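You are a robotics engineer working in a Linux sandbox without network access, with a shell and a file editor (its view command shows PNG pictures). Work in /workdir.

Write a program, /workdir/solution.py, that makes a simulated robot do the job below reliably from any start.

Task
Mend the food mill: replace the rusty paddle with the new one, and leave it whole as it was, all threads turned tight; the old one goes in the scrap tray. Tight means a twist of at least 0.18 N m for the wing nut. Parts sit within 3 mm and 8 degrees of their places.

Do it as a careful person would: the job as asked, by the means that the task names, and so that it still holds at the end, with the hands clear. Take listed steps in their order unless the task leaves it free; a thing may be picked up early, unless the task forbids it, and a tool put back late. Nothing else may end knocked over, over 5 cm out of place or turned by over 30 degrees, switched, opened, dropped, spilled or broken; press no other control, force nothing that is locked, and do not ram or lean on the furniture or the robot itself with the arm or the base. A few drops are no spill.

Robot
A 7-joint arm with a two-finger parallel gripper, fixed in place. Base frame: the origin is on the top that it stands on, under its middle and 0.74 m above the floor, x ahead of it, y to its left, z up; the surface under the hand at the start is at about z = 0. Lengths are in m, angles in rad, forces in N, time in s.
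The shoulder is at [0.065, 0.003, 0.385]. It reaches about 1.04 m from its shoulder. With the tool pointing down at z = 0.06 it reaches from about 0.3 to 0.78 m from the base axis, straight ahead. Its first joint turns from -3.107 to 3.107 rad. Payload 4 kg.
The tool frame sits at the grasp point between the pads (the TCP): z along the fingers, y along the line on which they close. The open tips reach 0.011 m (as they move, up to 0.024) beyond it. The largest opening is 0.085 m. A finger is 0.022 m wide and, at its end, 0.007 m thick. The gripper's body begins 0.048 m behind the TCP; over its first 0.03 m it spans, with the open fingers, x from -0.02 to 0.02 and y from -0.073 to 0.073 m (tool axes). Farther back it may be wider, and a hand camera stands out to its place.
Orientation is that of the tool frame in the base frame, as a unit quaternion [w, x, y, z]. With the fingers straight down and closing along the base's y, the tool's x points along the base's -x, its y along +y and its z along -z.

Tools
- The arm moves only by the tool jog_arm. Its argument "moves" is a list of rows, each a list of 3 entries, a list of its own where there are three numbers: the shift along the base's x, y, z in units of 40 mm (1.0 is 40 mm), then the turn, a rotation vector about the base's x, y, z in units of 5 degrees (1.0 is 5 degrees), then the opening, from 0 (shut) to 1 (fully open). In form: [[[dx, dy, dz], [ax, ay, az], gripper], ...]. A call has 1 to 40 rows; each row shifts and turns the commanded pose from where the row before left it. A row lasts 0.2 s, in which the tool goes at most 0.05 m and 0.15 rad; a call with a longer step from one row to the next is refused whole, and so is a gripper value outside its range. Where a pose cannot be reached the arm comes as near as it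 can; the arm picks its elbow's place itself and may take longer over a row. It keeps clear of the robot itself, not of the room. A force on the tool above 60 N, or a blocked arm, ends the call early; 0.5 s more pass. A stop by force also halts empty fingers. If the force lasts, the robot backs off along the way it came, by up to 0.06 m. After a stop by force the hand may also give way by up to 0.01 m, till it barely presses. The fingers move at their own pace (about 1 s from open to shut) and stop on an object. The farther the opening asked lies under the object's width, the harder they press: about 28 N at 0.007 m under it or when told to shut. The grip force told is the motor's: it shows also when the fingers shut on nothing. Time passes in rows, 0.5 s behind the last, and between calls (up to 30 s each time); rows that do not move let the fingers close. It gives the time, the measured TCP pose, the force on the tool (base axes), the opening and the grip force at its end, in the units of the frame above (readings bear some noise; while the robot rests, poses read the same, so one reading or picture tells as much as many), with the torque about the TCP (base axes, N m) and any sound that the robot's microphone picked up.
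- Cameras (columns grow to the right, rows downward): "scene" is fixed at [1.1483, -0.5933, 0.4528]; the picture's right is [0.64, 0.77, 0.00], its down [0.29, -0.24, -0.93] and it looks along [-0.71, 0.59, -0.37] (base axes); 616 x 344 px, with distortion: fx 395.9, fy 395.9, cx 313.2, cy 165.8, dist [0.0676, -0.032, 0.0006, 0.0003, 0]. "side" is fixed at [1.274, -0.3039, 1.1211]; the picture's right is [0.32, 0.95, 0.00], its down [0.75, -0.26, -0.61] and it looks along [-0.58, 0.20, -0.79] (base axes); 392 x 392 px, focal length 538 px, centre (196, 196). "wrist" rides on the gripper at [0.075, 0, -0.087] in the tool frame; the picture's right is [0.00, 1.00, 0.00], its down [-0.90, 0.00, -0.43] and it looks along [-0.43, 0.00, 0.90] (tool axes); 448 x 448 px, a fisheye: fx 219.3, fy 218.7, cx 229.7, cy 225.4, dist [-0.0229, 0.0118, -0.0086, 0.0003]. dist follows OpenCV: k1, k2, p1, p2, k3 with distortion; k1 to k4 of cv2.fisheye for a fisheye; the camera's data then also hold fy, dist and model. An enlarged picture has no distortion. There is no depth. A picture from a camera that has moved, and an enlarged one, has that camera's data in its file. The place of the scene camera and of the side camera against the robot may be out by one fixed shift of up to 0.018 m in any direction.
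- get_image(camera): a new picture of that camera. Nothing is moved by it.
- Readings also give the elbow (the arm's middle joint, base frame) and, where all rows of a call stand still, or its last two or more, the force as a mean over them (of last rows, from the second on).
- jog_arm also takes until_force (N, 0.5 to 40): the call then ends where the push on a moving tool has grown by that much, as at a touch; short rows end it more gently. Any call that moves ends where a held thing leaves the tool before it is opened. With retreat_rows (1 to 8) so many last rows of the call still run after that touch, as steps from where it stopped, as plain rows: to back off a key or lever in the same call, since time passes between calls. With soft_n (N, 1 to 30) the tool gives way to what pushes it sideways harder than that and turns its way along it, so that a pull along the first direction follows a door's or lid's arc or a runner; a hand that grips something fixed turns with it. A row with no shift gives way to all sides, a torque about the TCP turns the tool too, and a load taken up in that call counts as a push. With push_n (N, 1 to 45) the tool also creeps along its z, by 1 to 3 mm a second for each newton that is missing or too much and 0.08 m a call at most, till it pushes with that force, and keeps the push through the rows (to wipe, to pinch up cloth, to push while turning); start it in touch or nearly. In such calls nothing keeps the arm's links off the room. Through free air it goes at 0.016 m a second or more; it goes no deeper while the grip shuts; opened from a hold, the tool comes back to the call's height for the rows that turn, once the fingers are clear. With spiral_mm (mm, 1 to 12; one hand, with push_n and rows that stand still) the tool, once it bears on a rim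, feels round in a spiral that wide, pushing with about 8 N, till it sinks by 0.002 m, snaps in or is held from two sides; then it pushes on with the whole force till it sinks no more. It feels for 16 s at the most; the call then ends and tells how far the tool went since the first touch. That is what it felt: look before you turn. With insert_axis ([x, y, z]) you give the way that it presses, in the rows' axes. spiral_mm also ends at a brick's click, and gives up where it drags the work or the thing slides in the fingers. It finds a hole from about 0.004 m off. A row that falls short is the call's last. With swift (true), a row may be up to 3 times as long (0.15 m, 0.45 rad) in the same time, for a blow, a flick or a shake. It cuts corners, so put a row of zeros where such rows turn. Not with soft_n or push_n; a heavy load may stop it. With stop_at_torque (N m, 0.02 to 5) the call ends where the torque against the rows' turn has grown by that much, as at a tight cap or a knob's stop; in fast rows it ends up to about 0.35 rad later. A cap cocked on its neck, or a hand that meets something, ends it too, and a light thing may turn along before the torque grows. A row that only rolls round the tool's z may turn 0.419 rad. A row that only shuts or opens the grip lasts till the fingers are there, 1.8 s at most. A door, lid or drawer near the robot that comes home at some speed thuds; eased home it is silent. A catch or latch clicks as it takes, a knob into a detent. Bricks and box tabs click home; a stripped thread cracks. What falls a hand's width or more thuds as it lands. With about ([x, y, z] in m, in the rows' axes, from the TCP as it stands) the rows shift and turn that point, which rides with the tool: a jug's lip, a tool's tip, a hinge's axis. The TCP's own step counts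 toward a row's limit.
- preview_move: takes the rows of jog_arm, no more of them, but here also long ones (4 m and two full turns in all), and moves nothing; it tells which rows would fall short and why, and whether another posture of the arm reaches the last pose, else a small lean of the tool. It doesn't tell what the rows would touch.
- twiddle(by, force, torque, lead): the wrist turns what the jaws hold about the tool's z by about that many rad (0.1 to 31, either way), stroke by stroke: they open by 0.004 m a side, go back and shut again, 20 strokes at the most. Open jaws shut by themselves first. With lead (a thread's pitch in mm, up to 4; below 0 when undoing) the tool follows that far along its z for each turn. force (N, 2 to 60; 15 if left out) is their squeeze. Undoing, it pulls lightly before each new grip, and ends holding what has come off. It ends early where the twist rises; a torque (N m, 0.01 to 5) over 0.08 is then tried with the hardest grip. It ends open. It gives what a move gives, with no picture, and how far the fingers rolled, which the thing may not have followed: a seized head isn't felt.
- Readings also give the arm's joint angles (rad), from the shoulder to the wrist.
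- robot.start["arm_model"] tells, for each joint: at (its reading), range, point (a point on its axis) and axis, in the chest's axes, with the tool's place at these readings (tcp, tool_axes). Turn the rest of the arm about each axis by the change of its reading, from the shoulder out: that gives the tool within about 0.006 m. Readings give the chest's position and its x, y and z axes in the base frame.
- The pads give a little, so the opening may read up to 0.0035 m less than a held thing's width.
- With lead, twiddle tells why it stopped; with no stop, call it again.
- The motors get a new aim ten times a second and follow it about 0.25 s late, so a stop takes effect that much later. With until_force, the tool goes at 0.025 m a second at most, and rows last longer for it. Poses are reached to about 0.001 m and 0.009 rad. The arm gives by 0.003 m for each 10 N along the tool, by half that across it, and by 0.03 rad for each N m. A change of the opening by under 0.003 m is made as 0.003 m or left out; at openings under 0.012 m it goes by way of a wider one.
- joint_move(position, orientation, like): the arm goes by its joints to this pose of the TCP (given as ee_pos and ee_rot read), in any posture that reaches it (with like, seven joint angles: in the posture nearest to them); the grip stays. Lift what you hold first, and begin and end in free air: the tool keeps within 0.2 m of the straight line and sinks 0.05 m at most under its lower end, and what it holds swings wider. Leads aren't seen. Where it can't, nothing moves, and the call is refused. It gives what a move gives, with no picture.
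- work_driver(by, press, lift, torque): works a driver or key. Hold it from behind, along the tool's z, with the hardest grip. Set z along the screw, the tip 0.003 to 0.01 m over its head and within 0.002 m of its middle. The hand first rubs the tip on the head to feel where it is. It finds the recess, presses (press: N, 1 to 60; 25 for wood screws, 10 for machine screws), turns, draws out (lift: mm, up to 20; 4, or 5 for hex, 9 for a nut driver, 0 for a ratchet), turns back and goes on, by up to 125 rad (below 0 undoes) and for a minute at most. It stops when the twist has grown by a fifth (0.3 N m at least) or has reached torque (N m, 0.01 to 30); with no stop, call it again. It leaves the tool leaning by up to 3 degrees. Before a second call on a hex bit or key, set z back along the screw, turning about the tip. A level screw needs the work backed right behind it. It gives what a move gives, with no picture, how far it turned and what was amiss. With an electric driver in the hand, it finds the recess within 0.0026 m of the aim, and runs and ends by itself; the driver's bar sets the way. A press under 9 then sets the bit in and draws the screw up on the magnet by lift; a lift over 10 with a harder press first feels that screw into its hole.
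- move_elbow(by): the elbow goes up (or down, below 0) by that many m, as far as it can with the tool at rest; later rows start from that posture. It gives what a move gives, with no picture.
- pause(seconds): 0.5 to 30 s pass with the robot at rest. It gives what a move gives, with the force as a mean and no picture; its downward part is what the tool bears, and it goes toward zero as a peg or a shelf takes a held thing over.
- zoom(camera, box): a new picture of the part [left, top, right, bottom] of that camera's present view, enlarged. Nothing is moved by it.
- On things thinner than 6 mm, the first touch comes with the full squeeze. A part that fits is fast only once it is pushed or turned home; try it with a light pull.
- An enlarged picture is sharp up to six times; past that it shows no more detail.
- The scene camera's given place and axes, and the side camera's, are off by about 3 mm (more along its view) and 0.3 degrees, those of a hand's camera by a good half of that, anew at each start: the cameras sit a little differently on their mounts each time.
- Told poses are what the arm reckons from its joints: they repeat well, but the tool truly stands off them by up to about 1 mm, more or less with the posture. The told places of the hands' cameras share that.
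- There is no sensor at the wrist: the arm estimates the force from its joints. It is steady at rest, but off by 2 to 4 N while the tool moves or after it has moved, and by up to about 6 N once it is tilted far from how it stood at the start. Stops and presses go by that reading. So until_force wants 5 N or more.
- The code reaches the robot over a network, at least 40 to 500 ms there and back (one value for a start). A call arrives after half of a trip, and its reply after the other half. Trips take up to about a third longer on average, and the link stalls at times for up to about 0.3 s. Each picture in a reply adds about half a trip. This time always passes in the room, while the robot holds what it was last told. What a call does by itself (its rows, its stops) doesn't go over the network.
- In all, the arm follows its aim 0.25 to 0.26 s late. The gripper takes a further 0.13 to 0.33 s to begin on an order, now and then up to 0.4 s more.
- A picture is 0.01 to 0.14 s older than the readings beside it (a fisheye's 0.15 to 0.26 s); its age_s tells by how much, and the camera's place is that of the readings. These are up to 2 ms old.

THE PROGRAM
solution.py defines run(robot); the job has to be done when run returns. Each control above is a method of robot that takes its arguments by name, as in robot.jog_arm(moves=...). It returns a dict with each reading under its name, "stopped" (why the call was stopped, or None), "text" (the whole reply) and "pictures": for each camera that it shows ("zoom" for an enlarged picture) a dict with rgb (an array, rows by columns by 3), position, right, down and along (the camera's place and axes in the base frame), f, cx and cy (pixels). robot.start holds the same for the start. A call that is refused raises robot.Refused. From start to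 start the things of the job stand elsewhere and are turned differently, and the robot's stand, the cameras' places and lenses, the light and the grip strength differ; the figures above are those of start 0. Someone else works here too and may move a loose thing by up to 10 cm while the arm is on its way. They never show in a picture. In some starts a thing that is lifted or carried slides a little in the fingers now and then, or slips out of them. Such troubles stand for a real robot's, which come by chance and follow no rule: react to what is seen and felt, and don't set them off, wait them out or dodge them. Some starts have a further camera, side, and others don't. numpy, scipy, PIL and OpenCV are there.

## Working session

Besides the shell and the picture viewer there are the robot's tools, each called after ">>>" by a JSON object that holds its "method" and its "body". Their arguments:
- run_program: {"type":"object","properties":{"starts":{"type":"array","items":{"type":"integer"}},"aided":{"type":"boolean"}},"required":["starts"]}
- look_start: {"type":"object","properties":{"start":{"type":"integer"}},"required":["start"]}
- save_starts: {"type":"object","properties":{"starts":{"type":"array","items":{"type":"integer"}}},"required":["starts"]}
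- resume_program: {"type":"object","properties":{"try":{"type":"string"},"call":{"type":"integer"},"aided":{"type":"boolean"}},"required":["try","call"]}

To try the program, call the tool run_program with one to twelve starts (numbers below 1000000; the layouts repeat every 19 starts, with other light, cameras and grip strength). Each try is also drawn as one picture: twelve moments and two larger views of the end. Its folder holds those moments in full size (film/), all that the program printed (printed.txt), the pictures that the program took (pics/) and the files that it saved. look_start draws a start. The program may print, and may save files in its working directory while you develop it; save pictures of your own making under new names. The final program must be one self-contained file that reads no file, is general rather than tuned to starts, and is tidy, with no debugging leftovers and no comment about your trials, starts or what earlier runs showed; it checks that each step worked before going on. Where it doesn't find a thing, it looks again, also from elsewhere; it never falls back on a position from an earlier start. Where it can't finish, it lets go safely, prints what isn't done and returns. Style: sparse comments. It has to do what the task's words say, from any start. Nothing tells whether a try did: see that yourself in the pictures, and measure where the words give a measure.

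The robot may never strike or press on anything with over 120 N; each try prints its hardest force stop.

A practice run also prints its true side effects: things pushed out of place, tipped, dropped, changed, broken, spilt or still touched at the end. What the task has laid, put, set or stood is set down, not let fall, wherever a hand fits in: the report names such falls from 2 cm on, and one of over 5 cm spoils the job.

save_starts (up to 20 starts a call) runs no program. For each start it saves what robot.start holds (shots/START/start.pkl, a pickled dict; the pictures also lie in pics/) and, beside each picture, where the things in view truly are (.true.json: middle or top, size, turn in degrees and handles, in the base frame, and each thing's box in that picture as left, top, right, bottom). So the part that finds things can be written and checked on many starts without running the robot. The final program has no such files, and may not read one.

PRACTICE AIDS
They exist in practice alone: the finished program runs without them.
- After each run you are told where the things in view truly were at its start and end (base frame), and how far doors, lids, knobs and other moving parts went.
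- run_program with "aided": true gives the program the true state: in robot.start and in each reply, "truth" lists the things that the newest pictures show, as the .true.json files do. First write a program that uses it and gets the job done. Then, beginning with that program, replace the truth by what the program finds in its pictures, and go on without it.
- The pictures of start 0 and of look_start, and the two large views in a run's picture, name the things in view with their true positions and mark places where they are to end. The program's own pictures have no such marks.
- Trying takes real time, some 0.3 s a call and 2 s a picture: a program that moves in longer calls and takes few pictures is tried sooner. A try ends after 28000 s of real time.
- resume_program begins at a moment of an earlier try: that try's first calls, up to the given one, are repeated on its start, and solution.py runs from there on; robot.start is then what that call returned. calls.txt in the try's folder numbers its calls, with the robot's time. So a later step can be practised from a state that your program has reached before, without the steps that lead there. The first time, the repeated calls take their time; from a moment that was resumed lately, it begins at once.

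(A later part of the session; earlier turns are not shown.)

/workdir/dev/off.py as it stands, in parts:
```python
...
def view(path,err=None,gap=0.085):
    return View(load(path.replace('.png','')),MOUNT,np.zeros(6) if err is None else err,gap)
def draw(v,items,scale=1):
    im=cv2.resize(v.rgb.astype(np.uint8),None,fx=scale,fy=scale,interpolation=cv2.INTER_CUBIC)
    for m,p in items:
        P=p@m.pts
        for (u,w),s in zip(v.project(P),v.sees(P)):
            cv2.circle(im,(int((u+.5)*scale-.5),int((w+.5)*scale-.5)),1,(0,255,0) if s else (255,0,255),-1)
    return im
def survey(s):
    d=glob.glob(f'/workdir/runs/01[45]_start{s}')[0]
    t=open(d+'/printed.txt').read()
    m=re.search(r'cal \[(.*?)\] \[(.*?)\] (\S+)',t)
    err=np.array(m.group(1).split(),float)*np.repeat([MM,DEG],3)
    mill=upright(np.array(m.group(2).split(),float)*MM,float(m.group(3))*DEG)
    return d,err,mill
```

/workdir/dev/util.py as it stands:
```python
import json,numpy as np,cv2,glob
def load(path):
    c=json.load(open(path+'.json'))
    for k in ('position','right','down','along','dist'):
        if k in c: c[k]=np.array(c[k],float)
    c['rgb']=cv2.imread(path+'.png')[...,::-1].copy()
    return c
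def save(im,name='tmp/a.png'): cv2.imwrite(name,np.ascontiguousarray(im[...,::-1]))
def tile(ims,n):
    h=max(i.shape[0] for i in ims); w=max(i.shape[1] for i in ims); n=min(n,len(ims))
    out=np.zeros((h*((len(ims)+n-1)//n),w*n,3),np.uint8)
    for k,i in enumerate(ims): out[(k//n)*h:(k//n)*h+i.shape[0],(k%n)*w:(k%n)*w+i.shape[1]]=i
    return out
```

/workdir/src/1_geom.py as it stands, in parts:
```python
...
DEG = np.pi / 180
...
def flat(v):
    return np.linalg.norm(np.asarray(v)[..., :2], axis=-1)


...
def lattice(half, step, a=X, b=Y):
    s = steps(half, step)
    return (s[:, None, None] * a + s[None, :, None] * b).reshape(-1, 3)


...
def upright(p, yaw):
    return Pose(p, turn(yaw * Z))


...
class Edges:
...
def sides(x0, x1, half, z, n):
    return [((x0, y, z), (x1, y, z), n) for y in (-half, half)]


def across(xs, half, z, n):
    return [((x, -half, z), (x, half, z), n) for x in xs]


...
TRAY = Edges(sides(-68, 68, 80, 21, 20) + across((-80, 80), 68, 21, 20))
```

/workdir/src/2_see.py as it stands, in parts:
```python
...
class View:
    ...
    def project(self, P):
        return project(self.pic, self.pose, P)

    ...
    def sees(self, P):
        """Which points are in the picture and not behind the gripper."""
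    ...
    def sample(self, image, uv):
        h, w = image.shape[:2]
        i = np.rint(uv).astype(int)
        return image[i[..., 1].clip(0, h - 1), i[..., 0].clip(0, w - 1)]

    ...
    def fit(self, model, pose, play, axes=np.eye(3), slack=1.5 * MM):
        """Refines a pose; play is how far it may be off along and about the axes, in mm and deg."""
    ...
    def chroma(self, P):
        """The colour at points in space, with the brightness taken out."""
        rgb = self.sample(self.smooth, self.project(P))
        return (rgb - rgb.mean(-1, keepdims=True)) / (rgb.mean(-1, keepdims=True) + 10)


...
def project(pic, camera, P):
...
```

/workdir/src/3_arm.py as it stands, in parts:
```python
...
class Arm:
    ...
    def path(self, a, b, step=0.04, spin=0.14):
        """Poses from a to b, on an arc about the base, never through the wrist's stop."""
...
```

View /workdir/tmp/a.png

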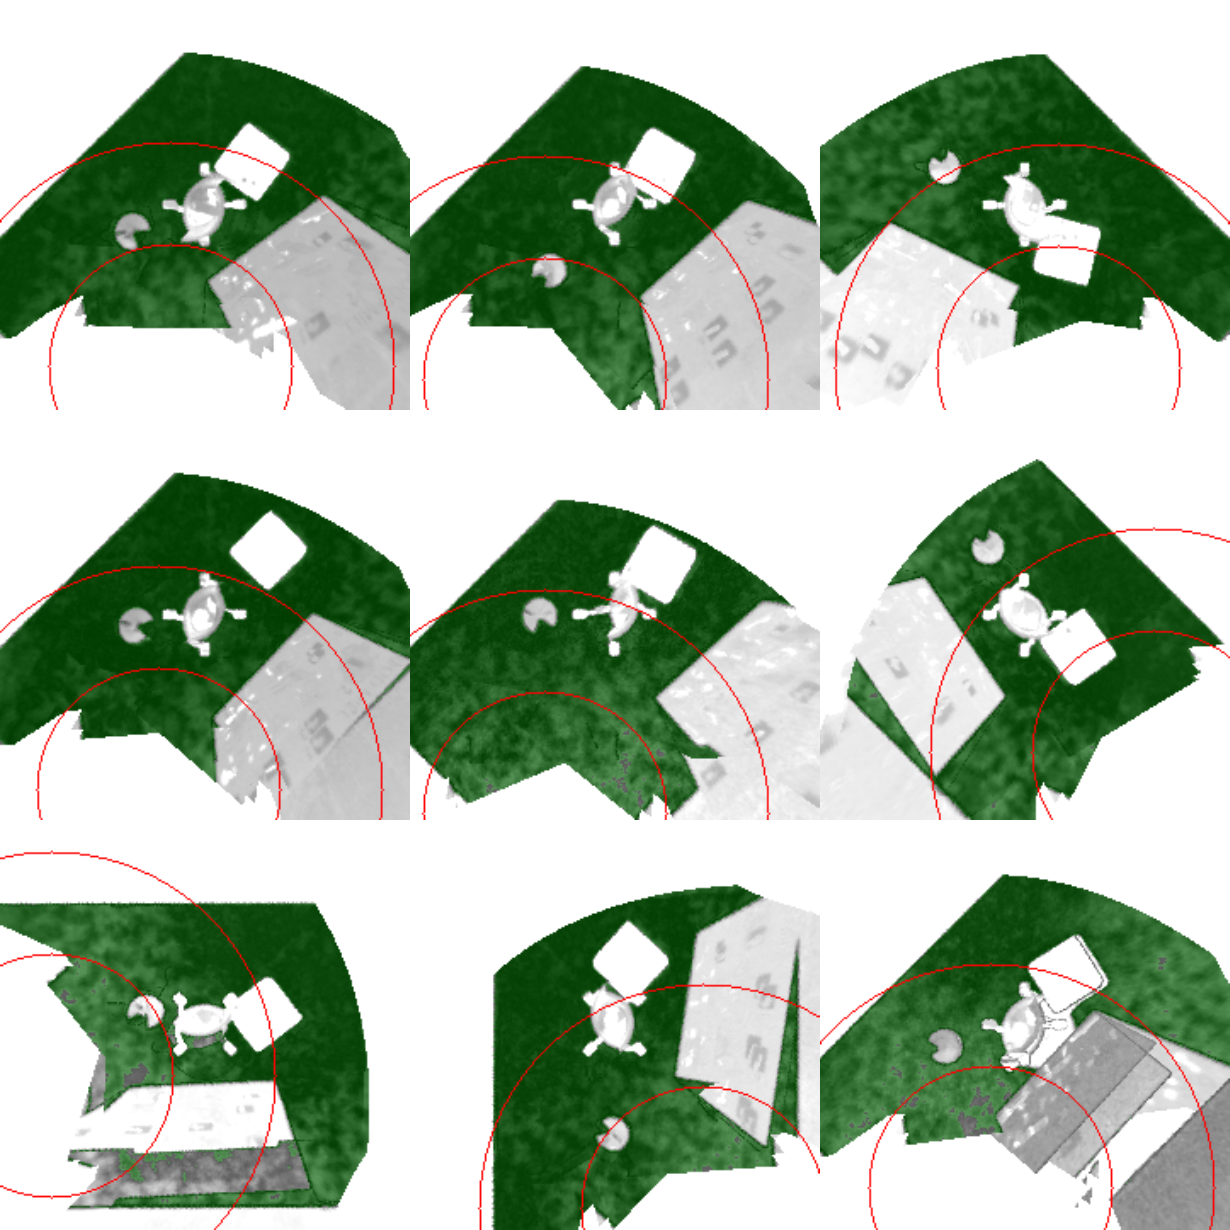

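```bash
cd /workdir; cat > tmp/m.py <<'E'
import sys; sys.path.insert(0,'dev')
from off import *
ims=[]
for s in (11,15,6,4):
    d,err,mill=survey(s)
    vs=[view(f,err) for f in sorted(glob.glob(d+'/pics/*wrist.png'))[2:]]
    cells=mill.p+lattice(0.6,0.005)
    for v in vs:
        seen=v.sees(cells); c=v.chroma(cells); rgb=v.sample(v.smooth,v.project(cells))
        r=flat(cells-mill.p); sel=seen&(r>0.13)&(r<0.22)
        col=np.median(c[sel],0); print(s,col.round(2),np.median(rgb[sel],0))
        im=v.smooth; m=im.mean(-1,keepdims=True); ch=(im-m)/(m+10)
        t=ch@col/(col@col)
        ims+= [v.rgb.astype(np.uint8), cv2.applyColorMap((t*170).clip(0,255).astype(np.uint8),cv2.COLORMAP_JET)[...,::-1]]
save(cv2.resize(tile(ims,4),None,fx=.75,fy=.75))
E
python tmp/m.py
```

```text
11 [-0.15  0.08  0.07] [ 97.426315 122.22737  111.08538 ]
11 [-0.15  0.08  0.08] [ 90.001236 114.31291  103.37342 ]
15 [-0.03  0.1  -0.  ] [101.752075 125.440994 113.57441 ]
15 [-0.16  0.1   0.06] [101.63362 131.41435 118.49652]
6 [-0.16  0.09  0.07] [101.41878  132.6566   124.775566]
6 [-0.17  0.1   0.08] [ 92.26623 124.55994 117.56912]
4 [-0.17  0.11  0.08] [ 90.072815 119.23345  106.860794]
4 [-0.15  0.09  0.07] [ 92.121994 120.13966  114.45975 ]
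```

View /workdir/tmp/a.png

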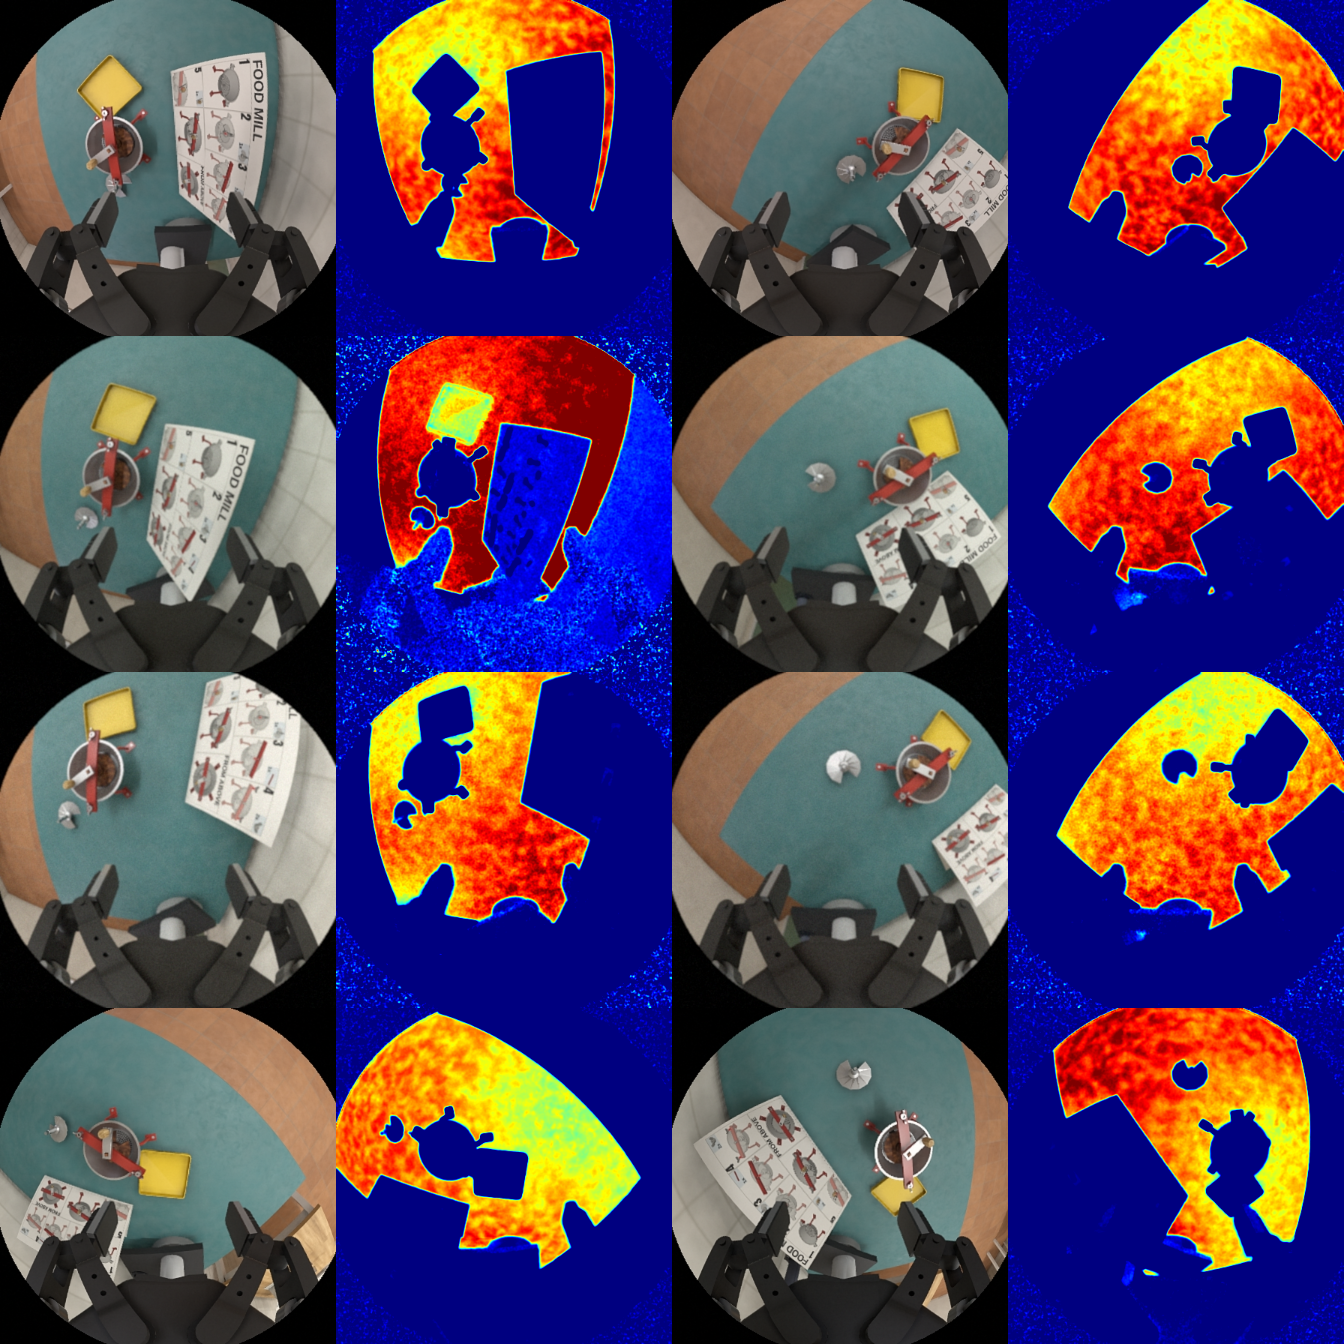

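```bash
cd /workdir
cat > tmp/m.py <<'E'
import sys; sys.path.insert(0,'dev')
from off import *
ims=[]
for s in (0,4,6,8,14,17):
    d,err,mill=survey(s)
    T=[t for f in glob.glob(f'shots/{s}/pics/*.true.json') for t in json.load(open(f))['things'] if 'scrap' in t['name']]
    print(T[0])
    t=T[0]; p=np.array(t.get('top',t.get('middle')))*[1,1,0]
    tr=upright(p,t['turn']*DEG) if 'turn' in t else None
    v=view(sorted(glob.glob(d+'/pics/*wrist.png'))[2],err)
    if tr is None: break
    for half in (77,78.5,80,81.5):
        M=Edges(sides(-66, 66, half, 22, 20) + across((-half, half), 66, 22, 20))
        sc,q=v.fit(M,tr,(3,3,.1,.1,.1,3)); print(half,round(sc,2),np.round((q.p-p)*1000,1))
    im=draw(v,[(TRAY,tr)],4); u=(v.project(p)*4).astype(int)
    ims.append(im[max(u[1]-220,0):u[1]+220,max(u[0]-220,0):u[0]+220])
if ims: save(tile(ims,3))
E
python tmp/m.py
```

```text
{'name': 'scrap', 'top': [0.66, -0.236, 0.004], 'size': [0.154, 0.154], 'yaw': -37.0}
```

```bash
cd /workdir; sed -i "s/t\['turn'\]/t['yaw']/; s/'turn' in t/'yaw' in t/" tmp/m.py; python tmp/m.py
```

```text
{'name': 'scrap', 'top': [0.66, -0.236, 0.004], 'size': [0.154, 0.154], 'yaw': -37.0}
77 0.75 [-1.2 -1.   0. ]
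78.5 0.89 [-1.5 -0.4 -0. ]
80 0.74 [-1.9  0.3 -0. ]
81.5 0.63 [ 1.6  0.5 -0. ]
{'name': 'scrap', 'top': [0.409, -0.024, 0.004], 'size': [0.154, 0.154], 'yaw': 75.0}
77 0.56 [-2.   1.2  0. ]
78.5 0.63 [ 4.3 -0.1  0. ]
80 0.78 [ 2.3 -1.2  0. ]
81.5 0.77 [ 2.3 -0.5 -0. ]
{'name': 'scrap', 'top': [0.782, -0.332, 0.004], 'size': [0.154, 0.154], 'yaw': 149.0}
77 0.74 [-1.5 -0.7  0. ]
78.5 0.85 [-0.8  0.3  0. ]
80 0.76 [-0.   0.7 -0. ]
81.5 0.57 [-1.5  3.3 -0. ]
{'name': 'scrap', 'top': [0.686, -0.389, 0.004], 'size': [0.154, 0.154], 'yaw': 135.0}
77 0.83 [-1.1  0.1  0. ]
78.5 0.96 [-0.4  0.1 -0. ]
80 0.8 [ 0.2  0.  -0. ]
81.5 0.62 [ 2.9  0.  -0. ]
{'name': 'scrap', 'top': [0.636, -0.194, 0.004], 'size': [0.154, 0.154], 'yaw': -180.0}
77 0.66 [-1.3 -2.5  0. ]
78.5 0.75 [-1.5 -1.  -0. ]
80 0.64 [-2.1  0.5 -0. ]
81.5 0.6 [ 1.5  1.6 -0. ]
{'name': 'scrap', 'top': [0.721, -0.424, 0.004], 'size': [0.154, 0.154], 'yaw': 135.0}
77 0.85 [-1.5 -0.3  0. ]
78.5 0.94 [-0.9 -0.4 -0. ]
80 0.82 [ 0.7 -1.3 -0. ]
81.5 0.67 [ 2.7 -0.5 -0. ]
```

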